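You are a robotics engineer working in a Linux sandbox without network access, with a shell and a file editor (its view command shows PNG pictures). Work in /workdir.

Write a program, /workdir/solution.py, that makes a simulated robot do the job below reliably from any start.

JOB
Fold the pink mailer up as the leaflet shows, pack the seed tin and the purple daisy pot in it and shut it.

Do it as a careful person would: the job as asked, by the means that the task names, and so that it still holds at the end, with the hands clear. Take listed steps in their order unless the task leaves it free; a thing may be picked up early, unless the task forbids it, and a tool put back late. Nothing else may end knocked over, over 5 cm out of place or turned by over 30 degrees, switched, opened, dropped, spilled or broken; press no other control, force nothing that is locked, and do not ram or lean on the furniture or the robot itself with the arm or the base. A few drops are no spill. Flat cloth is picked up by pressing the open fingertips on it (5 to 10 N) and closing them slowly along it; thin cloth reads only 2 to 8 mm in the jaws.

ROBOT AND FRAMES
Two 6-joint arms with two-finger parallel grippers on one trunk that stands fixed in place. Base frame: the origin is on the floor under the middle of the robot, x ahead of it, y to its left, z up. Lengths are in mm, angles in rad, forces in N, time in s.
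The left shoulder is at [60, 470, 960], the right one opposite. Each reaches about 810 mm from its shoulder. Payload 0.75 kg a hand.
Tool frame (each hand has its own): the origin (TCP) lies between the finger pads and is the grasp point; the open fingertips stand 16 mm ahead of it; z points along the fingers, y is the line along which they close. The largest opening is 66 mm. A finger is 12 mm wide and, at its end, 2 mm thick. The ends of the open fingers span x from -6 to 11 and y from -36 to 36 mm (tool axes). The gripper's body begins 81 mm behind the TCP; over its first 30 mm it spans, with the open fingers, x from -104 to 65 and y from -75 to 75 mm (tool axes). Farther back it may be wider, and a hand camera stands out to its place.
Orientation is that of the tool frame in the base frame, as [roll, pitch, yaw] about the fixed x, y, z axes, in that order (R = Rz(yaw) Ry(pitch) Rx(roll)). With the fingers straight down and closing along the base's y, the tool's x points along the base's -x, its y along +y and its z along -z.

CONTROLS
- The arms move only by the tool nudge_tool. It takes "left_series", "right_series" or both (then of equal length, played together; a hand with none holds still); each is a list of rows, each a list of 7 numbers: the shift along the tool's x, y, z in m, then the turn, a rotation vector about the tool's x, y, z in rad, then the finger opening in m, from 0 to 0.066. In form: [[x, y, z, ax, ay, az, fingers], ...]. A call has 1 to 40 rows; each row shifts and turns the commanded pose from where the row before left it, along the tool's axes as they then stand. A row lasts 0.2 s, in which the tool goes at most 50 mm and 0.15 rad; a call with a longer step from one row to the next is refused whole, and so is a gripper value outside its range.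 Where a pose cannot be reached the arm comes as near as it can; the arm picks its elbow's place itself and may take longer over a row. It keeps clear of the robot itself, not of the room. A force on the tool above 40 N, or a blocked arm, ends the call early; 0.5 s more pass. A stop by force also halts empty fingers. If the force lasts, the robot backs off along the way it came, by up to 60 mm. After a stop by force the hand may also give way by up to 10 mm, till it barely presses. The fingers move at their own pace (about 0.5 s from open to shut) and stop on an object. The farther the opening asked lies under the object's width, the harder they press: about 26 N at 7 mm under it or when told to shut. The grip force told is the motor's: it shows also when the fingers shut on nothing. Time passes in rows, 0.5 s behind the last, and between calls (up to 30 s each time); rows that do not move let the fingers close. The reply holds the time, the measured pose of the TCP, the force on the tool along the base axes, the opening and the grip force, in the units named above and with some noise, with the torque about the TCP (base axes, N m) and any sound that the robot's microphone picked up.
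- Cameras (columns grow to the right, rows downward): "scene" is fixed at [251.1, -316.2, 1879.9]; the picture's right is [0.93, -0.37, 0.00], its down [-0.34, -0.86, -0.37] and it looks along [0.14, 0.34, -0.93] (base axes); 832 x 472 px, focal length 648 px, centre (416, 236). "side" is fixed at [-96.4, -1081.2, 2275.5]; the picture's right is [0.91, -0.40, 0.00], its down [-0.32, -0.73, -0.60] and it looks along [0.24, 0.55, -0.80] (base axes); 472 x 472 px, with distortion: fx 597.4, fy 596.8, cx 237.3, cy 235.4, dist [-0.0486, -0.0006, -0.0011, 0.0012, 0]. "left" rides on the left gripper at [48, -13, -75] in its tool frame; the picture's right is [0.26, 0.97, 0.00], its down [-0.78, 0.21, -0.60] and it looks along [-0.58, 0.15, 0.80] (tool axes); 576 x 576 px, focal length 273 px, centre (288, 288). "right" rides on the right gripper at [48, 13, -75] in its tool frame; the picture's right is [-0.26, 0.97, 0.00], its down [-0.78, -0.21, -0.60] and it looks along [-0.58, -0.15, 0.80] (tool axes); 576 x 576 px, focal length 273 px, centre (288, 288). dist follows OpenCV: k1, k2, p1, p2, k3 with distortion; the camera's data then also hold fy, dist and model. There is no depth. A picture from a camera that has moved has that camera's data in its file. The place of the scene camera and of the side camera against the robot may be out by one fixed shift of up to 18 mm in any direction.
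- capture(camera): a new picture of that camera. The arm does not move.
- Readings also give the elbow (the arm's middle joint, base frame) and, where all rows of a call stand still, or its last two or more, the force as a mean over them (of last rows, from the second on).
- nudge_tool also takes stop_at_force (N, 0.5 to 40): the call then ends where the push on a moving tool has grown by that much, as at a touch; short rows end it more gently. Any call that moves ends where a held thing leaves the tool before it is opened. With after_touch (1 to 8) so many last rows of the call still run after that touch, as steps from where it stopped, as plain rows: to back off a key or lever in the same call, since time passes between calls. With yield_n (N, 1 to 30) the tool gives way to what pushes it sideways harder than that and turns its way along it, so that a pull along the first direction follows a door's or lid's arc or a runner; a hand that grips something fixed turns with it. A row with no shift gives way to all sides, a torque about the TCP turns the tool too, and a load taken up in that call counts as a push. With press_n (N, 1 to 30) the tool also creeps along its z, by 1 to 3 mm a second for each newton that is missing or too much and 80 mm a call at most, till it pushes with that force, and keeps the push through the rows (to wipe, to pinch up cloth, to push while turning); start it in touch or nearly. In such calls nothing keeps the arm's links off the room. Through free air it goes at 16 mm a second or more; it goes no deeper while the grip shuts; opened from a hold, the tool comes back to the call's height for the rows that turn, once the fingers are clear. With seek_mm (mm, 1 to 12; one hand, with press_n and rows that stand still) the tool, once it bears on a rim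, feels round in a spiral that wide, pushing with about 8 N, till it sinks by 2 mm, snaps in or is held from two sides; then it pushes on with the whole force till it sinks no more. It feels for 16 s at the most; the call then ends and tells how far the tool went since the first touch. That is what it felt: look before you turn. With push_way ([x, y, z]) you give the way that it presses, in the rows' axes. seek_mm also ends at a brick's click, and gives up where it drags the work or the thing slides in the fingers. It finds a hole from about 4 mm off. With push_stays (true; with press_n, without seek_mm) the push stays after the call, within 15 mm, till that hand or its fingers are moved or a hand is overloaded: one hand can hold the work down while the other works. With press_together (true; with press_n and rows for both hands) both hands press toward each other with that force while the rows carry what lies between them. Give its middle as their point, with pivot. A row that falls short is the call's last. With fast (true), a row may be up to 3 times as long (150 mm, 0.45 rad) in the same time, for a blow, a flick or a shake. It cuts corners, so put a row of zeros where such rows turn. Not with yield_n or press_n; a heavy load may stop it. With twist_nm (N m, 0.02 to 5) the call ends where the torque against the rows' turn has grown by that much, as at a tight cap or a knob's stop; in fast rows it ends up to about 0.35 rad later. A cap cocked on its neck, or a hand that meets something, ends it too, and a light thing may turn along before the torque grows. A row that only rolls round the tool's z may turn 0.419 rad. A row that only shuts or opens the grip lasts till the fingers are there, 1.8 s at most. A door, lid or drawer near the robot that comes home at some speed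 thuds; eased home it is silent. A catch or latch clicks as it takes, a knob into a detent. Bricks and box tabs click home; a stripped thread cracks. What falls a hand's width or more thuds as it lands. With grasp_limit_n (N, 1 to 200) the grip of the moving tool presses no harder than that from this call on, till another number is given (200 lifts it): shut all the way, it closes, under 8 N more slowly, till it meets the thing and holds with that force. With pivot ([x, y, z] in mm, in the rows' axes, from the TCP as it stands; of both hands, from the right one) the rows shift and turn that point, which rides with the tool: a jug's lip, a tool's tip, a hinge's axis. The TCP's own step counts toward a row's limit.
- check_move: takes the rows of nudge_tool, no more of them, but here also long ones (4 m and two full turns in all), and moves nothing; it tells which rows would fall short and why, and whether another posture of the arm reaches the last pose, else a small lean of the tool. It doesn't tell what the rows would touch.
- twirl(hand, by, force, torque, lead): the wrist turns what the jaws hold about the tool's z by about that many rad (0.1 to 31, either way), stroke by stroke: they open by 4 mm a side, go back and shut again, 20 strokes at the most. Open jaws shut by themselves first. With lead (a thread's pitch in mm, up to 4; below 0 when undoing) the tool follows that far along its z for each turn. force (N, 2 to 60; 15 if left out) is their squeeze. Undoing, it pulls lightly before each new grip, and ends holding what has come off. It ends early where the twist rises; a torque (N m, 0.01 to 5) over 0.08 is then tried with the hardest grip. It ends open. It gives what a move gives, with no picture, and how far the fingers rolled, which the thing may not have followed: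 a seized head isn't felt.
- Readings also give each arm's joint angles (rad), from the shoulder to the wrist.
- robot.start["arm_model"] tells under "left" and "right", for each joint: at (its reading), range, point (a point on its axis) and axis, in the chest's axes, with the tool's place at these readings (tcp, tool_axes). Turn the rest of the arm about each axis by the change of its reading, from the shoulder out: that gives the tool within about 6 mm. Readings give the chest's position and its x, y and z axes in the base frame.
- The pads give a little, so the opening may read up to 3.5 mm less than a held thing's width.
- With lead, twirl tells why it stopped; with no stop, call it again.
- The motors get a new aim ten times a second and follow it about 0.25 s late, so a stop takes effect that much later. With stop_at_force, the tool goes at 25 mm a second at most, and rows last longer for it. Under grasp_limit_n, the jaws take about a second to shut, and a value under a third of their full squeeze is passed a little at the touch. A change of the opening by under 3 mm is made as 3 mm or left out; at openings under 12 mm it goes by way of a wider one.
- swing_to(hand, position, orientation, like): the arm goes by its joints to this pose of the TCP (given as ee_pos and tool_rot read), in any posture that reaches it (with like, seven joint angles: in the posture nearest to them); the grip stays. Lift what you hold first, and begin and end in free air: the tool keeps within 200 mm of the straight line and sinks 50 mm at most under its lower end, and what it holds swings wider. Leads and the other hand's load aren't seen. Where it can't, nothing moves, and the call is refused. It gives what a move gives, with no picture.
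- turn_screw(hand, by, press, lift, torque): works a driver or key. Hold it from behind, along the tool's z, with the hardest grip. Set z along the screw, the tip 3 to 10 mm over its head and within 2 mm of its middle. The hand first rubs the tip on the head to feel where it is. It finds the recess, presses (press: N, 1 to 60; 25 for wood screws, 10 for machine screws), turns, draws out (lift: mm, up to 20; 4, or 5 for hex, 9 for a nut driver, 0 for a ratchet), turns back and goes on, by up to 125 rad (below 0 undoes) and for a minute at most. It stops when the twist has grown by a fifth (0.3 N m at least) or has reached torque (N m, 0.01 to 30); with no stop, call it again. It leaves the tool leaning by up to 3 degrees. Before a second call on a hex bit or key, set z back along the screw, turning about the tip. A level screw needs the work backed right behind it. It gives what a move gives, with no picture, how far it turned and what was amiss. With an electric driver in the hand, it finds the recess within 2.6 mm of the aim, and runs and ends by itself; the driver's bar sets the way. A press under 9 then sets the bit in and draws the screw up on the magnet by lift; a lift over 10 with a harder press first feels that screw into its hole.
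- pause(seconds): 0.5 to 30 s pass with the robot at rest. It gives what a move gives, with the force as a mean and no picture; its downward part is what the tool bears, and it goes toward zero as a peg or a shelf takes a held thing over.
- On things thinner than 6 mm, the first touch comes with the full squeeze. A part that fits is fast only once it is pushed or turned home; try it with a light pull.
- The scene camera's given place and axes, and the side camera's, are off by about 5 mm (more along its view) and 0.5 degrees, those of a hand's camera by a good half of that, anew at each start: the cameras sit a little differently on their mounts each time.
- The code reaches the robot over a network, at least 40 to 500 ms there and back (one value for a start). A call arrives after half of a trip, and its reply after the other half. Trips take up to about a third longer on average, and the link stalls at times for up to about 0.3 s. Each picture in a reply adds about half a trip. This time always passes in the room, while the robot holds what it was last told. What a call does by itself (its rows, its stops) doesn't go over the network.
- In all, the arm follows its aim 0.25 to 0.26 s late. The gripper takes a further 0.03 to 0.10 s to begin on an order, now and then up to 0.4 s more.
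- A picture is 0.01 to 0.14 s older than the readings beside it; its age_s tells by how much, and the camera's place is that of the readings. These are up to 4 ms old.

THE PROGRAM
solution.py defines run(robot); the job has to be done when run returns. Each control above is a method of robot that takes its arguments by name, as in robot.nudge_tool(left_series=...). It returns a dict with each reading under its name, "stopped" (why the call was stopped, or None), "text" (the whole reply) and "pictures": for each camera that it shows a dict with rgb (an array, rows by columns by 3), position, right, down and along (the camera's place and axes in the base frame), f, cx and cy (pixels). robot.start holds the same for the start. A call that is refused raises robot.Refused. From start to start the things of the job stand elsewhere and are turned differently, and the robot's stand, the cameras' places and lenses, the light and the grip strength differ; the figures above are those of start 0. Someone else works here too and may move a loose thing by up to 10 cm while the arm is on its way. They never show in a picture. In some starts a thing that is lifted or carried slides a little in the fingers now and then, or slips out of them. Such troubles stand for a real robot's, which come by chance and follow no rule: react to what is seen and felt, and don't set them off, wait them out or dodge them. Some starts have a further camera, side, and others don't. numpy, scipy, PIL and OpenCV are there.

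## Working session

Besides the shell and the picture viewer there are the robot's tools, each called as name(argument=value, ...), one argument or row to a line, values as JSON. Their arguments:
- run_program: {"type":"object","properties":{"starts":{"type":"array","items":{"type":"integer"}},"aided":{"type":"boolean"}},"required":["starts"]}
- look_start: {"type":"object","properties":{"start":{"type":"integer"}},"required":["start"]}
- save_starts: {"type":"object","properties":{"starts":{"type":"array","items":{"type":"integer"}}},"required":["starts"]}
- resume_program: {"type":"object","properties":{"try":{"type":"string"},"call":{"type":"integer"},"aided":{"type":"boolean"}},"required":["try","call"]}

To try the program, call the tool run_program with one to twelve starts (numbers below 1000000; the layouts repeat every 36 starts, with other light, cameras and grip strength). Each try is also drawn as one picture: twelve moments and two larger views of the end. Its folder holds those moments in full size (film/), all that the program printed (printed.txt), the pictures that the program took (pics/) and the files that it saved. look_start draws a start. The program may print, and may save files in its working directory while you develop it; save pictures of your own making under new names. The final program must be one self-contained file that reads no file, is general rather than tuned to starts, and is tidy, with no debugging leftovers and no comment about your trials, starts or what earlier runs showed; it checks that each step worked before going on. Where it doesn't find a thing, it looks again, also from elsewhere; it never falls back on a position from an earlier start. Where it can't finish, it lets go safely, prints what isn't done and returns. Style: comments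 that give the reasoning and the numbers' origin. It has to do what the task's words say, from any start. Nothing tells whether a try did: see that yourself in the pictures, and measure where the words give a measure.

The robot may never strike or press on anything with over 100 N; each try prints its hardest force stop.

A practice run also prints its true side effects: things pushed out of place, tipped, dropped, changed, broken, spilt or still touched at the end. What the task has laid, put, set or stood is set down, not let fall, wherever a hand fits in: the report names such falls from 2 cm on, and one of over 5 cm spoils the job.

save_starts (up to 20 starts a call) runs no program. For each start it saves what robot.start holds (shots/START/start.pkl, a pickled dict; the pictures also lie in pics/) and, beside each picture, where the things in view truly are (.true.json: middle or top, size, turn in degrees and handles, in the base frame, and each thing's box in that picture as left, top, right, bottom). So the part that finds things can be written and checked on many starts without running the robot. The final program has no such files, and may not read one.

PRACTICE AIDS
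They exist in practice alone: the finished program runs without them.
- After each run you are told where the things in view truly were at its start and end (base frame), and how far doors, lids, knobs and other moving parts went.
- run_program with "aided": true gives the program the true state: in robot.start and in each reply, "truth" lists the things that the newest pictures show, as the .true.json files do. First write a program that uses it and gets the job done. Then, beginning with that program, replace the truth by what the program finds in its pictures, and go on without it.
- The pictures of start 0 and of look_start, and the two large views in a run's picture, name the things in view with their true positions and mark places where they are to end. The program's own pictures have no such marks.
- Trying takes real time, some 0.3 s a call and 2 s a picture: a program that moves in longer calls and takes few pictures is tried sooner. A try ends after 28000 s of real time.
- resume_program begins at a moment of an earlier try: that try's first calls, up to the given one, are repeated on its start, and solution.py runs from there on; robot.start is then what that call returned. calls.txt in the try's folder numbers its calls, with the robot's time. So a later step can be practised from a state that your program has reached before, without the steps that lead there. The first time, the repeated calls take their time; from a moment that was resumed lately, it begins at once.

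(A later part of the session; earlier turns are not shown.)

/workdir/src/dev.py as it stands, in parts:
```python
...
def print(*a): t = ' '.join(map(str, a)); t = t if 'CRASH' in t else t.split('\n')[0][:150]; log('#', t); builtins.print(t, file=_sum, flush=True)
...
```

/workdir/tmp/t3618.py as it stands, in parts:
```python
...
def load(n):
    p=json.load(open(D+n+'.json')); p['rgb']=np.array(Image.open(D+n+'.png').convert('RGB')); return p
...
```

```bash
cd /workdir; sed -n 260,512p src/4_see.py; cat src/dev.py | head -170
```

```text
            if name.endswith('outer'):
                guesses += [with_values([i, i + 1, i + 2], shape) for shape in SIDE_WALL_SHAPES]
                state = max(guesses, key=lambda guess: score(guess, i))
            if sweep < 1 + (moved > 40):
                guesses = [state] + [with_values(i, angle) for angle in np.arange(*SWING[name.split()[-1]], 6.0)]
                state = max(guesses, key=lambda guess: score(guess, i))
            state = climb(lambda guess: score(guess, i), state, [i], 8)
    spread = np.r_[5, 5, 2, [0.3 if name in locked else 5 if name in unsure else 2 for name in CREASES]]
    return fit(views, state, spread, (8, 6, 4, 3, 2))[0]


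CELL = 4.0
MAP = np.mgrid[60:900:CELL, -520:620:CELL].transpose(1, 2, 0)


def from_above(view, image, height=0.0):
    """What a view shows of a level plane over the table, cell by cell."""
    points = np.dstack([MAP, np.full(MAP.shape[:2], TABLE + height)])
    pixels = view.project(points)
    return sample(image, np.where(view.within(points, pixels)[..., None], pixels, -9))


def search(views, state):
    """Where on the table, at any heading, the flat blank's outline covers most card and
    least table. Returns that state and the share of the outline that was seen as card."""
    evidence = sum(from_above(view, view.card - view.table) for view in views).clip(-1, 1)
    best = (-np.inf, state)
    for heading in range(-180, 180, 3):
        stencil = np.zeros((151, 151), np.float32)
        for _, _, _, outline in PANELS.values():
            corners = np.array(outline) @ yawed(np.radians(heading))[:2, :2].T / CELL + 75
            cv2.fillPoly(stencil, [np.round(corners[:, ::-1] * 8).astype(np.int32)], 1, shift=3)
        score = cv2.filter2D(evidence, -1, stencil / stencil.sum(), borderType=cv2.BORDER_CONSTANT)
        if score.max() > best[0]:
            best = (score.max(), np.r_[MAP[np.unravel_index(score.argmax(), score.shape)], heading, state[3:]])
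    return best[1], best[0]


def thing_colours(view):
    """Where a view shows terracotta, something pale, and the pot's purple."""
    r, g, b = view.rgb.transpose(2, 0, 1)
    return np.array([(r - g > 0.22 * r + 2) & (g - b > 0.02 * r),
                     (g > 70) & (abs(r - g - 0.07 * r) < 0.13 * r) & (b < 1.06 * r) & (b - g < 0.05 * g) | view.white,
                     (b > 1.35 * g + 5) & (r > 1.1 * g) & (b > 0.95 * r)], np.float32)


def find_disc(view, radius, height, hollow, where):
    """Both things show from above as a pale round rim: the pot round its terracotta inside, the tin as a
    full disc. Returns the best such place among the cells `where`, and the share of its rim that is a step in brightness."""
    filling, distance = thing_colours(view)[0 if hollow else 1], CELL * np.hypot(*np.mgrid[-10:11, -10:11])
    inside, around = (cv2.filter2D(from_above(view, filling, height), -1, zone / zone.sum())
                      for zone in (distance < radius - 6, abs(distance - radius - 9) < 5))
    # At a grazing angle, anything on the far wall can look round.
    steep = np.linalg.norm(MAP - view.place[:2], axis=2) < 1.5 * (view.place[2] - TABLE - height)
    promise = (inside - around) * (inside > 0.5) * steep * where
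    ring, best = np.array([(cos(a), sin(a), 0) for a in range(0, 360, 10)]), (None, 0)
    # The rim stands out best from the pink card in green, and from the blue table in red.
    shades = (view.shade, np.log(view.rgb[..., 0] + 15))
    # Flecks and glare on the table are pale too, so several places are tried.
    for _ in range(6):
        if promise.max() < 0.2:
            break
        place = MAP[np.unravel_index(promise.argmax(), promise.shape)]
        promise[np.linalg.norm(MAP - place, axis=2) < 20] = 0
        centres = vec(*place, TABLE + height) + np.mgrid[-12:13, -12:13, :1].reshape(3, -1).T
        radii = (0.55 * radius, radius - 3.5, radius - 1.8, radius + 2.2)
        middle, *rim, outside = (view.project(centres[:, None] + ring * r) for r in radii)
        step = np.max([sample(shade, inner) - sample(shade, outside) for shade in shades for inner in rim], 0)
        share = np.tanh(step / 0.15).mean(1) * (sample(filling, middle).mean(1) > 0.6)
        if share.max() > best[1]:
            best = (centres[share > share.max() - 0.03, :2].mean(0), share.max())
    return best


def find_lying_pot(view):
    """The place and the heading (from mouth to foot) at which the pot on its side best covers its
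    colours, and the share that it covers. It rests on collar and foot, so it slopes by 13 degrees."""
    clay, pale, purple = thing_colours(view)
    seeds = cv2.blur(from_above(view, purple, 25), (7, 7))
    if seeds.max() < 0.1:
        return None, None, 0
    seed = MAP[np.unravel_index(seeds.argmax(), seeds.shape)]
    centres = vec(*seed, TABLE + 18.5) + np.mgrid[-24:25:2, -24:25:2, :1].reshape(3, -1).T
    ring, best = np.array([(cos(a), sin(a), 0) for a in range(0, 360, 20)]), (None, None, 0)
    # Rings on mouth, collar and body (with its pale daisies): how far toward the foot, radius, width, normals, colours.
    rings = [(-18, 6, 8, -UP, clay), (-18, 14, 7, -UP, clay), *[(z, 21, 4.5, ring, pale) for z in (-16, -11)],
             *[(z, 17.3 - z / 7, 6, ring, purple + 0.5 * pale) for z in (-5, 1, 7, 13)]]
    for heading in range(-180, 180, 6):
        axes, covered, area = pointing(heading, 13), 0, 0
        sight = unit(view.place - centres.mean(0)) @ axes
        for z, radius, width, normals, colours in rings:
            shown = radius * width * np.maximum(normals @ sight, 0) * np.ones(len(ring))
            covered = covered + sample(colours, view.project(centres[:, None] + (radius * ring + z * UP) @ axes.T)) @ shown
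            area += shown.sum()
        if covered.max() / area > best[2]:
            best = (centres[covered.argmax(), :2], heading, covered.max() / area)
    return best


def given_pose(picture):
    u, _, vt = np.linalg.svd(np.column_stack([picture['right'], picture['down'], picture['along']]))
    return u @ vt, np.array(picture['position'], float)


def camera_pose(tool, on_tool, mount):
    p, R = tool
    return R @ turn(mount[:3]) @ on_tool[0], p + R @ (on_tool[1] + mount[3:])


class Eyes:
    """The cameras, their calibration, and what they have shown of the mailer."""

    def __init__(self, robot, arms):
        self.robot, self.arms = robot, arms
        self.mount = {hand: np.zeros(6) for hand in SIDE}
        self.scene = None               # the scene camera's pose, once it has been set by the blank
        self.overview = self.bare = None
        self.angles = dict.fromkeys(CREASES, 0.0)
        self.locked = set()             # creases that a latched side wall holds
        self.views, self.sightings, self.touches = [], [], []

    def state(self):
        axes = self.arms.axes
        return vec(*self.arms.origin[:2], np.degrees(np.arctan2(axes[1, 0], axes[0, 0])), *self.angles.values())

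    def believe(self, state):
        self.arms.reframe(vec(*state[:2], TABLE), yawed(np.radians(state[2])))
        self.angles.update(zip(CREASES, state[3:]))

    def shoot(self, camera):
        return self.robot.capture(camera=camera)['pictures'][camera]

    def on_tool(self, hand, picture):
        (axes, place), (p, R) = given_pose(picture), self.arms.arm[hand].measured
        return R.T @ axes, R.T @ (place - p)

    def view(self, camera):
        picture = self.shoot(camera)
        if camera == 'scene':
            return View(picture, *(self.scene or given_pose(picture)), (0.0003, 0.3))
        pose = camera_pose(self.arms.arm[camera].pose(), self.on_tool(camera, picture), self.mount[camera])
        return View(picture, *pose, (0.004, 1.0))

    def look(self, cameras, unsure, moved):
        """Measures the mailer. If it is not as expected, everything about it is searched for. Returns whether it was found."""
        views = self.views = [self.view(camera) for camera in cameras]
        for doubts in ((unsure, moved), (CREASES, 100)):
            state = measure(views, self.state(), *doubts, self.locked)
            wrong, seen = np.array([view.misfit(Shape(state)) for view in views]).T
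            if wrong.max() < 0.07 and seen.max() > 0.3:
                self.believe(state)
                return True
        return False

    def find_thing(self, name, views=None):
        """Where a thing stands, if these views, or new ones by the right hand and the scene camera, show it well.
        Flecks and glare on the table reach a share of 0.75. In the box there is nothing else, and less of the rim shows."""
        diameter, height = THINGS[name][:2]
        on_table = cv2.blur(self.bare.astype(np.float32), (33, 33)) > 0.45      # mostly table for 65 mm around
        in_reach = np.linalg.norm(MAP - shoulder(RIGHT)[:2], axis=2) < 810
        for view in views or map(self.view, (RIGHT, 'scene')):
            place, share = find_disc(view, diameter / 2, height, name == POT, on_table & in_reach)
            if share > 0.84 or share > 0.6 and self.in_box(place):
                return place

    def find_fallen_pot(self):
        """The place and heading of the pot if the right hand sees it lying. Standing, it reaches a share of 0.55."""
        place, heading, share = find_lying_pot(self.view(RIGHT))
        return (place, heading) if share > 0.65 else None

    def in_box(self, place):
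        return (abs(self.arms.from_base(vec(*place, TABLE), np.eye(3))[0][:2]) < (45, 65)).all()

    def sight(self, hand):
        """Finds the hand's camera against the flat blank, for the calibration."""
        picture, arm, state = self.shoot(hand), self.arms.arm[hand], self.state()
        on_tool = self.on_tool(hand, picture)
        view = View(picture, *camera_pose(arm.pose(), on_tool, self.mount[hand]), (0.1, 25))
        count = fit([view], state, np.zeros(len(state)), (50, 40, 30, 20, 12, 8, 5, 3, 2, 2))[1]
        if count >= 100:
            self.sightings.append((hand, arm.q, on_tool, self.arms.from_base(view.place, view.axes), picture))
            self.calibrate()
        return count >= 100

    def calibrate(self):
        """The joints read some degrees off, and the shoulders and the hands' cameras sit some millimetres off,
        the same all through a start. These errors and the blank's place are what best explains all sightings and touches."""
        state = self.state()
        spread = np.r_[30, 30, 3, np.tile(np.r_[[0.02] * 3, [0.06] * 3, 4, 3, 1.5, 0.005, 0.005, [0.005] * 3, [2.5] * 3], 2)]

        def parts(change):
            return {hand: (own[:6], seat_of(hand, own[6:11]), own[11:]) for hand, own in zip(SIDE, change[3:].reshape(2, -1))}

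        def misses(x):
            change, errors, out = x * spread, parts(x * spread), [x]
            origin, axes = vec(*(state[:2] + change[:2]), TABLE), yawed(np.radians(state[2] + change[2]))
            for hand, q, on_tool, (place, seen), _ in self.sightings:
                offset, seat, mount = errors[hand]
                tool = seated(hand, q + offset, seat)
                R, c = camera_pose(tool, on_tool, mount)
                error, ahead = axes @ seen @ R.T, 90 * tool[1][:, 2]
                out += [(origin + axes @ place + error @ ahead - c - ahead) / 0.7, turn_of(error) / 0.004]
            for hand, q in self.touches:
                p, R = seated(hand, q + errors[hand][0], errors[hand][1])
                out.append([((p + R @ HEEL)[2] - TABLE - ON_CARD) / 0.4])
            return np.concatenate(out)

        change = least_squares(misses, np.zeros(len(spread)), loss='soft_l1', f_scale=2).x * spread
        for hand, (offset, seat, mount) in parts(change).items():
            self.arms.arm[hand].recalibrate(offset, seat)
            self.mount[hand] = mount
        state[:3] += change[:3]
        scene = self.scene and self.arms.from_base(*self.scene[::-1])
        self.believe(state)
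        self.scene = scene and self.arms.to_base(*scene)[::-1]

    def find_blank(self):
        """The scene camera alone places the blank better than the hands' do before their calibration."""
        flat = np.zeros(3 + len(CREASES))
        self.overview = self.view('scene')
        state, share = search([self.overview], flat)
        if share < 0.55:
            state, share = search([self.view(hand) for hand in SIDE], flat)
        if share >= 0.55:
            self.believe(state)
        return share >= 0.55

    def finish_survey(self):
        """Sets the scene camera by the blank and maps where the table is bare."""
        if min(sum(sighting[0] == hand for sighting in self.sightings) for hand in SIDE) < 3:
            raise Trouble('the hands had too few good views of the blank')
        scene, state = self.view('scene'), self.state()
        scene.slack = (0.01, 12)
        before, after = (search([view], state)[0] for view in (self.overview, scene))
        if np.linalg.norm((after - before)[:3]) > 9:
            raise Trouble('the blank has been moved')
        fit([scene], state, 0 * state, (20, 14, 10, 6, 4, 3, 2, 2))
        self.scene = (scene.axes, scene.place)

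        def vote(view):
            return from_above(view, 2 * view.table + np.minimum(view.evidence, 0))

        votes = vote(scene)
        for _, _, _, pose, picture in self.sightings:       # one at a time, as a view takes ten times its picture's memory
            votes += vote(View(picture, *self.arms.to_base(*pose)[::-1], (0, 0)))
        self.bare = (votes > 0.5) | (from_above(scene, scene.silhouette(Shape(state)).astype(np.float32)) > 0)

    def room(self, things):
        """For each cell, how far it is to the table's edge or to anything but the mailer and these things."""
        for place in things:
            self.bare |= np.linalg.norm(MAP - place, axis=2) < 32
        solid = cv2.morphologyEx(self.bare.astype(np.uint8), cv2.MORPH_OPEN, np.ones((3, 3)))
        return CELL * cv2.distanceTransform(cv2.morphologyEx(solid, cv2.MORPH_CLOSE, np.ones((5, 5))), cv2.DIST_L2, 5)


# ================= development wrapper =================
import pickle, builtins, os, sys, time, traceback, copy
np.set_printoptions(precision=1, suppress=True, linewidth=220)
AIDED_LOOK = True; AIDED_THINGS = True; SAVE = True; RESUME = None; STOP_AFTER = None; CHUNK = 0; BOTH = False
_out = open('out.txt', 'w'); _sum = open('sum.txt', 'w')
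def log(*a): builtins.print(*a, file=_out, flush=True)
def print(*a): t = ' '.join(map(str, a)); t = t if 'CRASH' in t else t.split('\n')[0][:150]; log('#', t); builtins.print(t, file=_sum, flush=True)
TN = {'front wall': 'front', 'back wall': 'back', 'lid': 'lid', 'tuck flap': 'tuck'}
for _s in SIDE:
    TN.update({_s + ' outer wall': _s + ' outer', _s + ' wall top': _s + ' top', _s + ' inner wall': _s + ' inner',
               _s + ' front ear': _s + ' front ear', _s + ' back ear': _s + ' back ear', _s + ' lid wing': _s + ' wing'})
def short(k): return ''.join(w[0] for w in k.split()).upper() if ' ' in k else k
class Spy:
    def __init__(s, robot):
        s.robot = robot; s.start = robot.start; s.Refused = robot.Refused; s.n = 0; s.ang = dict.fromkeys(CREASES, 0.0); s.things = {}; s.trace = []; s.pose = None; s.stale = []; s.job = None; s.what = ''; s.note(robot.start)
    def note(s, r):
        T = r.get('truth')
        if not T: return
        P = {'front wall': (-54, 0), 'back wall': (54, 0), 'left outer wall': (0, 83.4), 'right outer wall': (0, -83.4)}; a = []; b = []; yaw = s.pose[2] if s.pose is not None else 0
        for t in T:
            k = t['name'].replace('pink mailer ', ''); s.things[k] = t
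            if k in TN: s.ang[TN[k]] = t['now']
            if k == 'pink mailer': a.append((0, 0)); b.append(t['centre'][:2]); yaw = t['yaw'] + 90
            if k in P: a.append(P[k]); b.append(t['pivot'][:2])
        if a:
            a = np.array(a, float); b = np.array(b); da = a - a.mean(0); db = b - b.mean(0)
            ang = np.arctan2((da[:, 0] * db[:, 1] - da[:, 1] * db[:, 0]).sum(), (da * db).sum()) if len(a) > 2 else np.radians(yaw)
            s.pose = vec(*(b.mean(0) - yawed(ang)[:2, :2] @ a.mean(0)), np.degrees(ang))
        seen = {TN[t['name'][12:]]: t for t in T if t['name'][12:] in TN}; s.stale = [k for k in s.ang if k not in seen]
        for wall, kids in (('back', ('lid', 'left back ear', 'right back ear')), ('front', ('left front ear', 'right front ear')), ('left outer', ('left top',)), ('right outer', ('right top',))):
            for k in kids:
                if wall in s.stale and k in seen and s.pose is not None:
                    Rb = yawed(np.radians(s.pose[2])); X = Rb.T @ (vec(*seen[k]['pivot']) - vec(*s.pose[:2], 741.4))
                    out = np.cross(vec(0, 0, 1), vec(*PANELS[wall][2], 0)); a = np.degrees(np.arctan2(X[2], (X - vec(*PANELS[wall][1], 0)) @ out))
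                    if 'ear' in k:
                        ax = Rb.T @ vec(*seen[k]['axis']); ax = ax * np.sign(ax[2] if abs(ax[2]) > .1 else (ax @ out) * (X - vec(*PANELS[wall][1], 0)) @ out); a = np.degrees(np.arctan2(ax[2], ax @ out))
                    s.ang[wall] = a; s.stale.remove(wall)
    gauge = (np.eye(2), np.zeros(2), 0.)
    def g(s, p): return s.gauge[0] @ vec(*p[:2]) + s.gauge[1]
    def state(s): return None if s.pose is None else vec(*s.g(s.pose), s.pose[2] + s.gauge[2], *s.ang.values())
    def __getattr__(s, name):
        def f(**k):
            r = getattr(s.robot, name)(**k); s.n += 1; s.note(r)
            for l in r.get('text', '').split('\n'):
                if any(w in l for w in ('short', 'sound', 'heard', 'left the tool', 'stopped')): print('   >>', s.n, l[:160])
                elif re.sub(r'[-\d.]+', '', l)[:60] not in SEEN: SEEN.add(re.sub(r'[-\d.]+', '', l)[:60]); s.n > 3 and 'tru' not in l[:12] and log('   TEXT', s.n, l[:200])
            return r
        return f
    def show(s, tag, hands):
        A = s.job.arms; o = f'{s.n} {tag}'
        for h in [h for h in SIDE if h in hands or (BOTH and s.job.holding[h])]:
            a = A.arm[h]; o += f" |{h[0]} {np.round(A.tip(h)).astype(int)} e{np.round(A.miss(h)).astype(int)} F{np.round(A.axes.T @ a.force).astype(int)}" + (f' w{a.opening:.1f}' if .5 < a.opening < 65 else '')
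        box = None
        if s.pose is not None:
            box = (vec(*s.g(s.pose), 741.4), s.pose[2] + s.gauge[2], s.things.get('pink mailer', {}).get('tilt', 0)); d = A.axes.T @ (box[0] - A.origin); y = box[1] - s.job.eyes.state()[2]
            if max(abs(d[:2]).max(), abs(y) * 1.5, box[2]) > 1.5: o += f' box({d[0]:.0f},{d[1]:.0f},{y:.0f},t{box[2]})'
        ang = s.ang if s.pose is not None else s.job.angles
        if not hasattr(s.job, 'shown'): s.job.shown = dict.fromkeys(CREASES, 0)
        ch = {k: round(v) for k, v in ang.items() if abs(v - s.job.shown[k]) >= 1.5}; s.job.shown.update(ch)
        log(re.sub(r'\[ +', '[', re.sub(' +', ' ', o)), *[f'{short(k)}={v}' for k, v in ch.items()])
        s.trace.append(dict(n=s.n, tag=tag, ang=dict(ang), box=box, frame=(A.axes, A.origin), hands={h: (*A.pose(h), A.arm[h].opening) for h in SIDE}, q={h: A.arm[h].aim for h in SIDE}))
S = None; SEEN = set()
_play = Arms.play
def play(self, tracks, free=False, rest=0, **k):
    f = sys._getframe(1); names = []
    while f and f.f_code.co_name != 'until': names.append(f.f_code.co_name); f = f.f_back
    tag = '.'.join([n for n in names if n not in ('move', '<lambda>', 'play')][:2][::-1])
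    n = len(next(iter(tracks.values())))
    try:
        if CHUNK and not free and n > CHUNK:
            for i in range(0, n, CHUNK):
                r = _play(self, {h: t[i:i + CHUNK] for h, t in tracks.items()}, free, rest * (i + CHUNK >= n), **k)
                if i + CHUNK < n: S.show(tag + '~', tracks)
            return r
        return _play(self, tracks, free, rest, **k)
    finally:
        for h in tracks:
            if abs(tracks[h][-1][0] - self.arm[h].offset - self.arm[h].q).max() > .15: print('   BRANCH', S.n, tag, tracks[h][-1][0] - self.arm[h].offset, self.arm[h].q)
        if not (tag.endswith('settle') or tag.startswith('stand_by')): S.show(tag, tracks)
Arms.play = play
_shoot = Eyes.shoot
def shoot(self, camera):
    p = _shoot(self, camera); S.shots[camera] = p; return p
Eyes.shoot = shoot
def dump(kind, eyes, views, **more):
    if SAVE:
        pics = {c: dict(f=S.shots[c]['f'], cx=S.shots[c]['cx'], cy=S.shots[c]['cy'], png=cv2.imencode('.png', np.asarray(S.shots[c]['rgb']))[1], axes=v[0], place=v[1], slack=v[2]) for c, v in views.items()}
        pickle.dump(dict(kind=kind, what=S.what, n=S.n, pics=pics, truth=S.state(), stale=S.stale, things={k: dict(S.things[k], centre=[*S.g(S.things[k]['centre']), S.things[k]['centre'][2]]) for k in THINGS if k in S.things}, gauge=S.gauge,
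                         hands={h: (*a.pose(), a.opening, a.q + a.offset) for h, a in eyes.arms.arm.items()}, **more), open(f'look{S.n:04d}.pkl', 'wb'))
_sight = Eyes.sight
def sight(self, hand):
    ok = _sight(self, hand); S.views = {}
    if ok: dump('sight', self, {hand: (*self.arms.to_base(*self.sightings[-1][3])[::-1], (0.1, 25))}, after=self.state(), sighting=self.sightings[-1][:4])
    log(S.n, 'SIGHT', hand, ok, self.state()[:3], np.degrees(self.arms.arm[hand].offset)); return ok
Eyes.sight = sight
_view = Eyes.view
def view(self, camera):
    v = _view(self, camera); S.views[camera] = (v.axes, v.place, v.slack); return v
Eyes.view = view
_look = getattr(Eyes, 'look', None)
def look(self, hands, unsure, moved):
    before = self.state(); S.views = {}; t0 = time.process_time(); ok = False
    try:
        if AIDED_LOOK:
            for c in ['scene', *SIDE]: self.view(c)
            t = S.state()
            if t is not None: self.believe(t)
            ok = True
        else: ok = _look(self, hands, unsure, moved)
    finally:
        dump('look', self, S.views, before=before, after=self.state(), free=hands, unsure=unsure, moved=moved)
        t, e = S.state(), self.state()
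        o = f'{S.n} LOOK {e[:3]} ' + ' '.join(f'{short(k)}={self.angles[k]:.0f}' for k in (unsure if len(unsure) < 8 else CREASES))
        if t is not None and not AIDED_LOOK:
            o += f' | err {(e - t)[:3]} ' + ' '.join(f'{short(k)}{d:+.0f}' + '?' * (k in S.stale) for k, d in zip(CREASES, (e - t)[3:]) if abs(d) > 2.5) + f' {time.process_time() - t0:.1f}s'
        log(o, '' if ok else 'FAILED')
        if not ok or (t is not None and 'survey' in S.job.done and (abs(e - t) > np.r_[4, 4, 2, [99 if k in S.stale else 15 for k in CREASES]]).any()): print('   L', re.sub(r'LOOK.*\|', '', o), '' if ok else 'FAILED')
    return ok
Eyes.look = look
_thing = getattr(Eyes, 'find_thing', None)
def find_thing(self, name, views=None):
    if views is not None:
        p = _thing(self, name, views) if not AIDED_THINGS else None
        if p is not None and np.linalg.norm(p - S.job.things[name]) > 12: print('   MOVED', S.n, name, S.job.things[name], p, *([S.g(S.things[name]['centre'])] if name in S.things else []))
        return p
    S.views = {}; p = None
    try:
        if AIDED_THINGS:
            for c in ['scene', RIGHT]: self.view(c)
            p = S.g(S.things[name]['centre']) if S.pose is not None or name not in S.job.things else S.job.things[name]
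        else: p = _thing(self, name)
    finally:
        dump('thing', self, S.views, name=name, after=self.state()); log(S.n, 'THING', name, p, *(['err', p - S.g(S.things[name]['centre'])] if name in S.things and p is not None else []))
    return p
Eyes.find_thing = find_thing
def run(robot):
    global S
    S = Spy(robot); S.shots = {}; S.views = {}; job = S.job = Job(S); skip = None
    if RESUME:
        d = pickle.load(open('/workdir/runs/' + RESUME + '.pkl', 'rb')); S.n = d['n']; skip = d['what']
        for h in SIDE: job.arms.arm[h].__dict__.update(d['arm'][h])
        job.arms.reframe(*d['frame']); job.angles.update(d['eyes'].pop('angles')); job.eyes.__dict__.update(d['eyes']); job.holding.update(d['holding']); job.things = type('D', (dict,), {'__missing__': lambda s, k: vec(0, 0)})(d['things']); job.done.update(d['done'])
        S.ang.update({k: d['ang'][k] for k in S.stale}); S.things = {**d['sthings'], **S.things}; S.gauge = d['gauge']
    try:
        for i, part in enumerate(job.plan()):
            if skip:
                if part[0] == skip: skip = None
                continue
            S.what = part[0]; log('--', part[0]); t0 = time.process_time(); job.until(*part)
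            t = S.state() if S.state() is not None else job.eyes.state()
            print(f'c{S.n}', part[0], *([np.round(t[:3]).astype(int)] + [f'{short(k)}={a:.0f}' for k, a in zip(CREASES, t[3:]) if abs(a - getattr(job, 'told', {}).get(k, 0)) > 3])); job.told = dict(zip(CREASES, t[3:]))
            if part[0] == 'find the mailer' and S.pose is not None:
                print('   cal', *[np.degrees(a.offset) for a in job.arms.arm.values()], len(job.eyes.sightings), 'err', (job.eyes.state() - t)[:3])
                if S.pose is not None: e = job.eyes.state(); Q = yawed(np.radians(e[2] - S.pose[2]))[:2, :2]; S.gauge = (Q, e[:2] - Q @ S.pose[:2], e[2] - S.pose[2])
                if SAVE: pickle.dump(dict(bare=job.eyes.bare), open('map.pkl', 'wb'))
            pickle.dump(dict(n=S.n, what=part[0], arm={h: a.__dict__ for h, a in job.arms.arm.items()}, frame=(job.arms.origin, job.arms.axes), holding=job.holding, things=dict(job.things), done=job.done, ang=S.ang, sthings=S.things, gauge=S.gauge,
                             eyes={k: v for k, v in job.eyes.__dict__.items() if k not in ('robot', 'arms', 'views', 'overview', 'sightings')}), open(f'c{S.n}.pkl', 'wb'))
            if part[0] == STOP_AFTER: break
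    except Unfinished as what:
        print('NOT DONE', what)
    except Exception:
        print('CRASH', traceback.format_exc()[-900:])
    pickle.dump(S.trace, open('trace.pkl', 'wb'))
```

```bash
cd /workdir; sed -n 1,400p runs/089_start738/out.txt | sed -n '38,140p'; cat runs/089_start738/sum.txt | head -30; ls runs/089_start450 | head -50; ls runs/089_start450/film runs/089_start450/pics | head -80
```

```text
38 bear_down.travel |r [176 -100 37] e[-2 0 -2] F[-3 -2 2] box(4,-2,-0,t0)
39 survey.bear_down |r [178 -98 15] e[0 2 0] F[-2 -3 3] box(4,-2,-0,t0)
41 survey.bear_down |r [178 -100 9] e[0 0 0] F[-3 -2 3] box(4,-2,-0,t0)
42 survey |r [178 -99 6] e[0 1 2] F[-4 -5 12] box(5,-2,0,t0)
43 survey |r [179 -98 6] e[1 2 4] F[-5 -6 16] box(5,-2,0,t0)
44 survey |r [179 -98 6] e[1 2 6] F[-6 -9 18] box(5,-1,-0,t0)
45 survey.release |r [178 -100 28] e[0 0 -2] F[3 3 -4] box(6,-1,0,t0)
50 LOOK [236.8   3.3  -8.6]  | err [-2.4  0.6 -0.3]  0.3s 
# c50 find the mailer [239   3  -8]
#    cal [ 0.2 -0.6 -0.1  0.5  0.1  0.1] [-1.  -0.2 -0.3  3.1  1.6  3.7] 10 err [-2.4  0.6 -0.3]
-- find the seed tin
52 THING seed tin None
53 look_for.travel |r [232 -206 188] e[1 -2 1] F[-5 -5 -1]
55 THING seed tin None
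56 look_for.travel |r [330 -260 187] e[-1 -1 0] F[-8 -4 0]
58 THING seed tin None
59 look_for.travel |r [151 -267 187] e[1 -1 0] F[5 2 0]
60 THING seed tin [ 270.8 -279.2] err [0.8 0.4]
# c60 find the seed tin [237   3  -9]
-- find the purple daisy pot
61 THING purple daisy pot [ 466.6 -246.8] err [1.5 0.9]
# c61 find the purple daisy pot [237   3  -9]
-- move the purple daisy pot aside
62 THING purple daisy pot [ 466.5 -247. ] err [1.4 0.7]
63 hover.travel |r [266 -211 93] e[1 2 1] F[0 0 3]
67 THING purple daisy pot [ 467.  -246.5] err [1.9 1.2]
68 park.pick |r [266 -213 44] e[1 -1 0] F[0 1 2]
72 pick.grasp |r [265 -212 22] e[0 0 1] F[0 1 3]
73 pick.grasp |r [264 -212 20] e[-1 1 -1] F[0 0 2] w41.2
74 park.carry |r [264 -213 38] e[-1 0 -1] F[4 4 -4] w41.2
75 park.carry |r [436 -254 40] e[2 0 1] F[-7 -2 1] w41.2
79 park.set_down |r [435 -252 31] e[1 1 3] F[0 0 1] w41.2
80 park.set_down |r [435 -252 20] e[1 2 3] F[0 0 3] w40.9
81 park.set_down |r [434 -252 17] e[0 1 0] F[-3 -2 2] w48.9
82 park.set_down |r [436 -251 89] e[2 3 3] F[1 1 -3] w48.9
83 THING purple daisy pot [ 629.5 -310.5] err [1.7 1.2]
# c83 move the purple daisy pot aside [237   3  -8]
-- move the seed tin aside
85 THING seed tin None
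87 THING seed tin None
89 THING seed tin None
91 THING seed tin None
93 THING seed tin None
95 THING seed tin None
97 THING seed tin None
99 THING seed tin None
# trying again to move the seed tin aside: the seed tin is not in sight
# trying again to move the seed tin aside: no clear way for the right arm
# trying again to move the seed tin aside: no clear way for the right arm
# trying again to move the seed tin aside: no clear way for the right arm
# trying again to move the seed tin aside: no clear way for the right arm
# trying again to move the seed tin aside: no clear way for the right arm
# NOT DONE move the seed tin aside
c50 find the mailer [239   3  -8]
   cal [ 0.2 -0.6 -0.1  0.5  0.1  0.1] [-1.  -0.2 -0.3  3.1  1.6  3.7] 10 err [-2.4  0.6 -0.3]
c60 find the seed tin [237   3  -9]
c61 find the purple daisy pot [237   3  -9]
c83 move the purple daisy pot aside [237   3  -8]
trying again to move the seed tin aside: the seed tin is not in sight
trying again to move the seed tin aside: no clear way for the right arm
trying again to move the seed tin aside: no clear way for the right arm
trying again to move the seed tin aside: no clear way for the right arm
trying again to move the seed tin aside: no clear way for the right arm
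trying again to move the seed tin aside: no clear way for the right arm
NOT DONE move the seed tin aside
c52.pkl
c54.pkl
c56.pkl
c79.pkl
c97.pkl
calls.txt
film
film.png
look0007.pkl
look0009.pkl
look0011.pkl
look0013.pkl
look0015.pkl
look0018.pkl
look0020.pkl
look0022.pkl
look0024.pkl
look0026.pkl
look0052.pkl
look0054.pkl
look0056.pkl
look0058.pkl
look0063.pkl
look0079.pkl
look0081.pkl
look0084.pkl
look0097.pkl
look0110.pkl
look0126.pkl
look0141.pkl
look0160.pkl
look0178.pkl
look0185.pkl
look0196.pkl
look0214.pkl
look0220.pkl
look0231.pkl
look0236.pkl
map.pkl
out.txt
pics
printed.txt
solution.py
sum.txt
trace.pkl
runs/089_start450/film:
00_0s.png
01_26s.png
02_75s.png
03_93s.png
04_110s.png
05_138s.png
06_167s.png
07_212s.png
08_263s.png
09_302s.png
10_376s.png
11_392s.png

runs/089_start450/pics:
000_left.json
000_left.png
000_right.json
000_right.png
000_scene.json
000_scene.png
000_side.json
000_side.png
006_scene.json
006_scene.png
008_left.json
008_left.png
011_left.json
011_left.png
014_left.json
014_left.png
017_left.json
017_left.png
019_left.json
019_left.png
023_right.json
023_right.png
026_right.json
026_right.png
029_right.json
029_right.png
032_right.json
032_right.png
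034_right.json
034_right.png
037_scene.json
037_scene.png
064_scene.json
064_scene.png
065_left.json
065_left.png
066_right.json
066_right.png
067_right.json
067_right.png
068_scene.json
068_scene.png
069_right.json
069_right.png
070_scene.json
070_scene.png
071_right.json
071_right.png
072_scene.json
072_scene.png
078_right.json
078_right.png
097_right.json
097_right.png
098_right.json
098_right.png
099_scene.json
099_scene.png
103_right.json
103_right.png
118_right.json
118_right.png
131_scene.json
131_scene.png
132_left.json
```

```bash
cd /workdir; cat tmp/around.py; python3 - <<'E'
import json,glob
for s in (450,738,234):
    for f in sorted(glob.glob(f'shots/{s}/pics/*scene.true.json')):
        T=json.load(open(f))
        T=T if isinstance(T,list) else T.get('things',T)
        for t in T:
            if not t['name'].startswith('pink mailer '): print(s,{k:v for k,v in t.items() if k!='box'})
E
```

```text
import sys,glob,os
from PIL import Image,ImageDraw
d,lo,hi=sys.argv[1],int(sys.argv[2]),int(sys.argv[3])
calls=[l.split() for l in open(d+'/calls.txt')]; caps=[int(c[0]) for c in calls if c[-1]=='capture']
pics=sorted([p for p in glob.glob(d+'/pics/*.png') if not os.path.basename(p).startswith('000')],key=lambda p:int(os.path.basename(p).split('_')[0]))
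print(len(caps),len(pics))
sel=[(c,p) for c,p in zip(caps,pics) if lo<=c<=hi]
W=Image.new('RGB',(1600,400*((len(sel)+3)//4)))
for i,(c,p) in enumerate(sel):
    im=Image.open(p).convert('RGB')
    if 'scene' in p: im=im.crop((300,60,712,472))
    im=im.resize((400,400)); ImageDraw.Draw(im).text((4,4),f'{c} {os.path.basename(p)}',fill='yellow'); W.paste(im,(400*(i%4),400*(i//4)))
W.save(sys.argv[4])
450 {'name': 'pink mailer', 'centre': [236.0, 3.0, 741.0], 'size': [166.0, 108.0, 3.0], 'yaw': -98.0, 'tilt': 0, 'foot_top_z': [740.0, 743.0]}
450 {'name': 'seed tin', 'centre': [274.0, -280.0, 749.0], 'size': [50.0, 50.0, 18.0], 'yaw': 0.0, 'tilt': 0, 'foot_top_z': [740.0, 758.0]}
450 {'name': 'purple daisy pot', 'centre': [469.0, -247.0, 758.0], 'size': [42.0, 41.0, 36.0], 'yaw': 94.0, 'tilt': 0, 'foot_top_z': [740.0, 776.0]}
738 {'name': 'pink mailer', 'centre': [236.0, 3.0, 741.0], 'size': [166.0, 108.0, 3.0], 'yaw': -98.0, 'tilt': 0, 'foot_top_z': [740.0, 743.0]}
738 {'name': 'seed tin', 'centre': [274.0, -280.0, 749.0], 'size': [50.0, 50.0, 18.0], 'yaw': 0.0, 'tilt': 0, 'foot_top_z': [740.0, 758.0]}
738 {'name': 'purple daisy pot', 'centre': [469.0, -247.0, 758.0], 'size': [42.0, 41.0, 36.0], 'yaw': 94.0, 'tilt': 0, 'foot_top_z': [740.0, 776.0]}
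234 {'name': 'pink mailer', 'centre': [236.0, 3.0, 741.0], 'size': [166.0, 108.0, 3.0], 'yaw': -98.0, 'tilt': 0, 'foot_top_z': [740.0, 743.0]}
234 {'name': 'seed tin', 'centre': [274.0, -280.0, 749.0], 'size': [50.0, 50.0, 18.0], 'yaw': 0.0, 'tilt': 0, 'foot_top_z': [740.0, 758.0]}
234 {'name': 'purple daisy pot', 'centre': [469.0, -247.0, 758.0], 'size': [42.0, 41.0, 36.0], 'yaw': 94.0, 'tilt': 0, 'foot_top_z': [740.0, 776.0]}
```

```bash
cd /workdir; python3 - <<'E'
import pickle, numpy as np, cv2
from PIL import Image
ims=[]
for s in (450,738,234):
    b=pickle.load(open(f'runs/089_start{s}/map.pkl','rb'))['bare']
    im=(b[::-1,::-1]*255).astype(np.uint8)
    im=cv2.cvtColor(cv2.resize(im,None,fx=2,fy=2,interpolation=cv2.INTER_NEAREST),cv2.COLOR_GRAY2RGB)
    def P(x,y): return (int((616-y)/2),int((896-x)/2))
    for x in range(100,900,100): cv2.line(im,P(x,616),P(x,-520),(255,0,0),1); cv2.putText(im,str(x),P(x,610),0,.4,(255,255,0))
    for y in range(-500,600,100): cv2.line(im,P(60,y),P(896,y),(255,0,0),1); cv2.putText(im,str(y),P(70,y),0,.4,(255,255,0))
    ims.append(im)
W=Image.new('RGB',(1710,420+480))
for i,im in enumerate(ims): W.paste(Image.fromarray(im),(570*i,0))
for i,f in enumerate(['05_138s','06_167s','07_212s']):
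    im=Image.open(f'runs/089_start450/film/{f}.png').convert('RGB'); print(im.size); im.thumbnail((570,480)); W.paste(im,(570*i,420))
W.save('tmp/a1.png')
E
cat runs/089_start450/calls.txt | sed -n '66,125p' | cut -c1-60 | paste - - -
```

```text
(640, 400)
(640, 400)
(640, 400)
66 122.0 s nudge_tool	67 122.8 s nudge_tool	68 124.0 s nudge_tool
69 127.4 s nudge_tool	70 128.7 s nudge_tool	71 130.3 s nudge_tool
72 131.1 s nudge_tool	73 131.9 s nudge_tool	74 132.7 s nudge_tool
75 133.5 s nudge_tool	76 134.9 s nudge_tool	77 136.3 s nudge_tool
78 138.1 s nudge_tool	79 138.2 s capture	80 138.4 s capture
81 138.6 s capture	82 146.8 s nudge_tool	83 147.7 s nudge_tool
84 147.8 s capture	85 148.9 s nudge_tool	86 150.1 s nudge_tool
87 153.1 s nudge_tool	88 154.1 s nudge_tool	89 157.9 s nudge_tool
90 158.7 s nudge_tool	91 159.5 s nudge_tool	92 160.3 s nudge_tool
93 161.8 s nudge_tool	94 163.2 s nudge_tool	95 164.8 s nudge_tool
96 166.6 s nudge_tool	97 166.7 s capture	98 170.0 s nudge_tool
99 170.8 s nudge_tool	100 172.5 s nudge_tool	101 177.4 s nudge_tool
102 178.2 s swing_to	103 179.4 s nudge_tool	104 180.6 s nudge_tool
105 182.2 s nudge_tool	106 185.0 s nudge_tool	107 187.4 s nudge_tool
108 187.5 s capture	109 187.7 s capture	110 187.9 s capture
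111 194.1 s nudge_tool	112 195.0 s nudge_tool	113 195.8 s nudge_tool
114 196.6 s nudge_tool	115 198.2 s nudge_tool	116 201.0 s nudge_tool
117 201.8 s nudge_tool	118 202.6 s swing_to	119 203.8 s nudge_tool
120 205.0 s nudge_tool	121 206.6 s nudge_tool	122 209.6 s nudge_tool
123 212.4 s nudge_tool	124 212.5 s capture	125 212.7 s capture
```

View /workdir/tmp/a1.png

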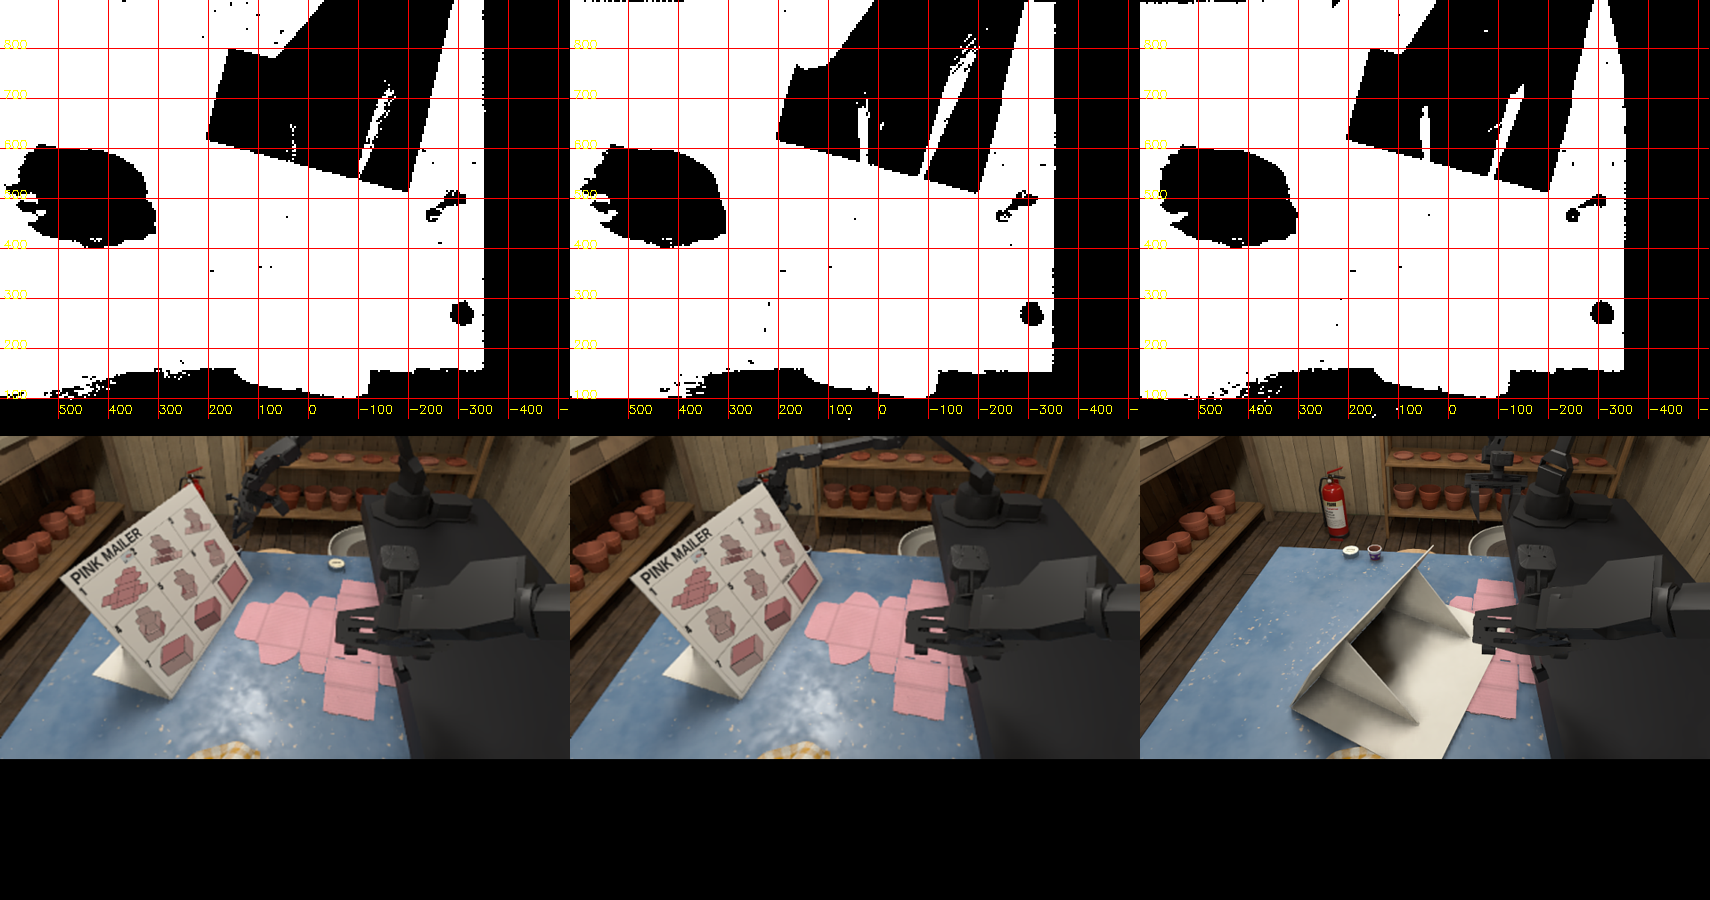

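```bash
cd /workdir; ls shots | sort -n | tr '\n' ' '; python3 - <<'E'
import json,glob
names=set()
for s in range(36):
    got=None
    for f in sorted(glob.glob(f'shots/{s}/pics/*.true.json')):
        T=json.load(open(f))
        T=T if isinstance(T,list) else T.get('things',T)
        for t in T:
            names.add(t['name'])
            if 'leaf' in t['name']: got={k:v for k,v in t.items() if k not in('box','name')}
    print(s,got)
print(names)
E
grep -i leaf runs/089_start450/printed.txt | head; cat src/2_model.py | head -70; cat src/fake.py; cat src/all.sh
```

```text
0 1 2 3 4 5 6 7 8 9 10 11 12 13 14 15 16 17 18 19 20 21 22 23 24 25 26 27 28 29 30 31 32 33 34 35 90 162 198 234 270 306 342 378 414 450 486 522 558 594 630 666 702 738 774 810 0 None
1 None
2 None
3 None
4 None
5 None
6 None
7 None
8 None
9 None
10 None
11 None
12 None
13 None
14 None
15 None
16 None
17 None
18 None
19 None
20 None
21 None
22 None
23 None
24 None
25 None
26 None
27 None
28 None
29 None
30 None
31 None
32 None
33 None
34 None
35 None
{'pink mailer lid', 'pink mailer left back ear', 'pink mailer front wall', 'pink mailer right inner wall', 'pink mailer left inner wall', 'pink mailer back wall', 'pink mailer inside', 'pink mailer right wall top', 'pink mailer left outer wall', 'tea towel', 'pink mailer right back ear', 'pink mailer right front ear', 'pink mailer', 'pink mailer left lid wing', 'pink mailer right outer wall', 'pink mailer tuck flap', 'purple daisy pot', 'pink mailer left front ear', 'seed tin', 'pink mailer right lid wing', 'pink mailer left wall top'}


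# ---------------------------------------------------------------- the mailer

CARD = 2.8


def mirrored(half):
    return half + [(u, -v) for u, v in half[::-1]]


def die_line():
    """Each panel of the flat blank: its parent, a point on its crease, the axis it folds
    up about and its outline. The mailer's frame has its origin on the table under the
    middle of the floor, u toward the lid, v to the left and z up."""
    panels = {
        'floor': (None, None, None, mirrored([(-54, 83.4), (54, 83.4)])),
        'front': ('floor', (-54, 0), (0, 1), mirrored([(-108.2, 0.1), (-111, 7), (-118.2, 10), (-118.2, 79.85), (-54, 79.85)])),
        'back': ('floor', (54, 0), (0, -1), mirrored([(54, 79.85), (119, 79.85)])),
        'lid': ('back', (119, 0), (0, -1), mirrored([(119, 72), (223.7, 72)])),
        'tuck': ('lid', (223.7, 0), (0, -1),
                 mirrored([(223.7, 67.8), (261.4, 67.8), (271.4, 65.1), (279.2, 58.5), (283.1, 48.5)]))}
    ear = [(56.5, 79.85), (56.5, 124.5), (61, 130.2), (101.3, 130.2), (115.3, 105), (116.7, 79.85)]
    wing = [(121.5, 72), (123.4, 82.6), (126.8, 91.2), (134.7, 102.7), (146.8, 114.6), (165.9, 128.5),
            (197.8, 128.4), (217.8, 72)]
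    for side, s in SIDE.items():
        for name, parent, outline in (
                ('outer', 'floor', [(-55.6, 83.4), (-55.6, 148.2), (55.6, 148.2), (55.6, 83.4)]),
                ('top', side + ' outer', [(-51.6, 148.2), (-51.5, 155.1), (51.5, 155.1), (51.6, 148.2)]),
                ('inner', side + ' top', [(-51.5, 155.1), (-48.5, 218.9), (48.5, 218.9), (51.5, 155.1)]),
                ('front ear', 'front', [(-u, v) for u, v in ear]), ('back ear', 'back', ear), ('wing', 'lid', wing)):
            panels[f'{side} {name}'] = (parent, (0, s * outline[0][1]), (s, 0), [(u, s * v) for u, v in outline])
    return panels


PANELS = die_line()


def panel_poses(angles):
    """For each panel the turn and shift that take a flat point (u, v, height over the
    card's middle) to its place when the creases are folded by `angles` (degrees)."""
    poses = {'floor': (np.eye(3), vec(0, 0, CARD / 2))}
    for name, (parent, point, axis, _) in PANELS.items():
        if parent:
            R, t = poses[parent]
            Q, c = turn(np.radians(angles.get(name, 0)) * vec(*axis, 0)), vec(*point, 0)
            poses[name] = (R @ Q, R @ (c - Q @ c) + t)
    return poses


def on_panel(name, angles, u, v, height=0.0):
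    R, t = panel_poses(angles)[name]
    return R @ vec(u, v, height) + t


def panel_grid(outline, step):
    """Points spread over a panel and along its rim."""
    corners = np.array(outline, np.float32)
    (u0, v0), (u1, v1) = corners.min(0), corners.max(0)
    points = [p for p in np.mgrid[u0:u1:step, v0:v1:step].reshape(2, -1).T
              if cv2.pointPolygonTest(corners, (float(p[0]), float(p[1])), True) > step / 3]
    for a, b in zip(corners, np.roll(corners, -1, 0)):
        points += list(np.linspace(a, b, int(np.linalg.norm(b - a) / step) + 1, endpoint=False))
    return np.c_[np.array(points), np.zeros(len(points))]


COARSE = {name: panel_grid(panel[3], 22) for name, panel in PANELS.items()}
"""dry run: checks reach and paths only"""
import pickle,sys,os,json,glob
D='/workdir/tmp/dry'+os.environ.get('D',''); os.makedirs(D,exist_ok=True); os.chdir(D); exec(open('/workdir/solution.py').read())
SAVE=False; RESUME=None; AIDED_LOOK=AIDED_THINGS=True; N=int(sys.argv[1])
class Fake:
    class Refused(Exception): pass
    def __init__(s,n):
        s.start=pickle.load(open(f'/workdir/shots/{n}/start.pkl','rb')); s.start['truth']=[t for f in glob.glob(f'/workdir/shots/{n}/pics/*.true.json') for t in json.load(open(f))['things'] if 'mailer' not in t['name']]
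        s.r=dict(s.start); del s.r['truth']; s.r['text']=''; s.r['stopped']=None; s.n=0; s.rows=0
    def put(s,h,w):
        a=S.job.arms.arm[h]; q=a.aim-a.offset; p,R=forward(h,q); f=sys._getframe(); names=[]
        while f: names.append(f.f_code.co_name); f=f.f_back
        if w<1: w=2. if 'pinch' in names else 5. if 'squeeze' in names else 9. if 'fold_side' in names else w
        if w==20 and ('park' in names or 'pack' in names): w=49. if 'tin' in S.what else 40.
        s.r.update({h+'_ee_pos':p,h+'_tool_rot':Rotation.from_matrix(R).as_euler('xyz'),h+'_joint angles':np.insert(q,2,0),h+'_width':w})
    def swing_to(s,**k): return dict(s.r)
    def nudge_tool(s,**k):
        s.n+=1; s.rows+=max(len(k.get(h+'_series',[])) for h in SIDE)
        for h in SIDE:
            for r in k.get(h+'_series',[]): assert np.linalg.norm(r[:3])<=.05 and np.linalg.norm(r[3:6])<=.15 and 0<=r[6]<=.0660001,r
            if h+'_series' in k: s.put(h,r[6]*1000)
        return dict(s.r)
    def capture(s,camera): return dict(s.r,pictures=s.start['pictures'])
    def pause(s,**k): return dict(s.r)
Eyes.view=lambda s,c:None; Eyes.sight=lambda s,h:log('sight',h)
def find_blank(s):
    c0,a=pickle.load(open('/workdir/tmp/poses.pkl','rb'))[N]; s.believe(np.r_[c0,np.degrees(a),np.zeros(len(CREASES))]); return True
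Eyes.find_blank=find_blank
def finish(s): s.bare=pickle.load(open('/workdir/tmp/rooms.pkl','rb'))[N]
Eyes.finish_survey=finish; Eyes.calibrate=lambda s:None
_ex=Arms.exerted; Arms.exerted=lambda s,h:_ex(s,h) if 'survey' in S.job.done else vec(0,0,-20)
_row=Arm.command_for
def row(s,q,*a):
    if abs(q-s.aim).max()>.3: print('JUMP',s.hand,S.n,s.aim,q)
    return _row(s,q,*a)
Arm.command_for=row; Arm.learn=lambda *a:None
V={'__name__':'v'}; exec(open('/workdir/dev/viz.py').read(),V); _play2=Arms.play
SW=[]
def play2(s,tracks,free=False,*a,**k):
    hit={}
    for h,t in tracks.items():
        Q=np.array([q for q,_,_ in t]); tr=sys._getframe(1).f_code.co_name=='travel'; Q=Q[-1:] if tr else Q; m=np.minimum(Q-JOINT_RANGE[:,0],JOINT_RANGE[:,1]-Q).min(0)
        if os.environ.get('LIM') and (abs(Q[:,4]).min()<.3 or m.min()<.12): print('LIM',S.n+1,sys._getframe(2).f_code.co_name,h,'q5 %.2f'%abs(Q[:,4]).min(),'j%d %.2f'%(m.argmin()+1,m.min()))
    if RIGHT in tracks and not any(w in S.what for w in ('find','aside','pack')):
        for q,w,_ in tracks[RIGHT]: SW.append((S.what,free,*forward(RIGHT,q),w))
    for h in (tracks if len(sys.argv)>2 and re.search(os.environ.get('WHAT',''),S.what) else ()):
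        for q,w,_ in tracks[h][::2]:
            hands={o:(*s.aim(o),s.arm[o].width) for o in SIDE}; hands[h]=(*s.from_base(*forward(h,q)),w)
            for c in V['contacts'](dict(ang=S.job.angles,hands=hands,frame=(s.axes,s.origin)),float(os.environ.get('NEAR',1))):
                n,d=c.rsplit(' ',1)
                if (free and n[0]==h[0] and 'floor' not in n) or '-r.' in n or 'platform' in n or 'table' in n or re.search(os.environ.get('ALSO','zzz'),n): hit[n]=min(hit.get(n,99),int(d))
    hit={k:v for k,v in hit.items() if v<8}
    if hit: print('PATH',S.n+1,sys._getframe(2).f_code.co_name,hit)
    return _play2(s,tracks,free,*a,**k)
Arms.play=play2
_slide=Job.slide
def slide(s):
    if not hasattr(s,'at'): s.at=f'{s.things[TIN]} {s.things[POT]} {np.linalg.norm(s.things[TIN]-s.things[POT]):.0f}'
    _slide(s)
Job.slide=slide
if os.environ.get('OFF'):
    OFF=vec(*eval(os.environ['OFF'])); _sl=Job.slide
    def slide2(s):
        _sl(s); st=s.eyes.state(); st[:3]+=OFF; s.eyes.believe(st); s.done.add(tuple(s.place))
    Job.slide=slide2; Job.put_in_place=lambda s,k:s.place is None or tuple(s.place) in s.done or s.slide()
f=Fake(N); run(f); builtins.print(N,'dry',f.n,round(f.rows*.2+f.n*.7),[l.strip()[:170] for l in open('sum.txt') if not l.startswith('c') and not l.startswith('PATH')][:4],getattr(S.job,'at',''))
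if os.environ.get('SWEEP'):
    pickle.dump(SW,open('/workdir/tmp/sweep.pkl','wb'))
export OMP_NUM_THREADS=1 OPENBLAS_NUM_THREADS=1; cd /workdir
(for n in $(seq 0 2 35); do D=a python3 src/fake.py $n $1; grep PATH tmp/drya/sum.txt; done > tmp/d0.txt 2>&1 &  for n in $(seq 1 2 35); do D=b python3 src/fake.py $n $1;  grep PATH tmp/dryb/sum.txt; done > tmp/d1.txt 2>&1; wait); cat tmp/d0.txt tmp/d1.txt | sed 's/.JUMP[^,]*]\x27//' | cut -c1-200
```

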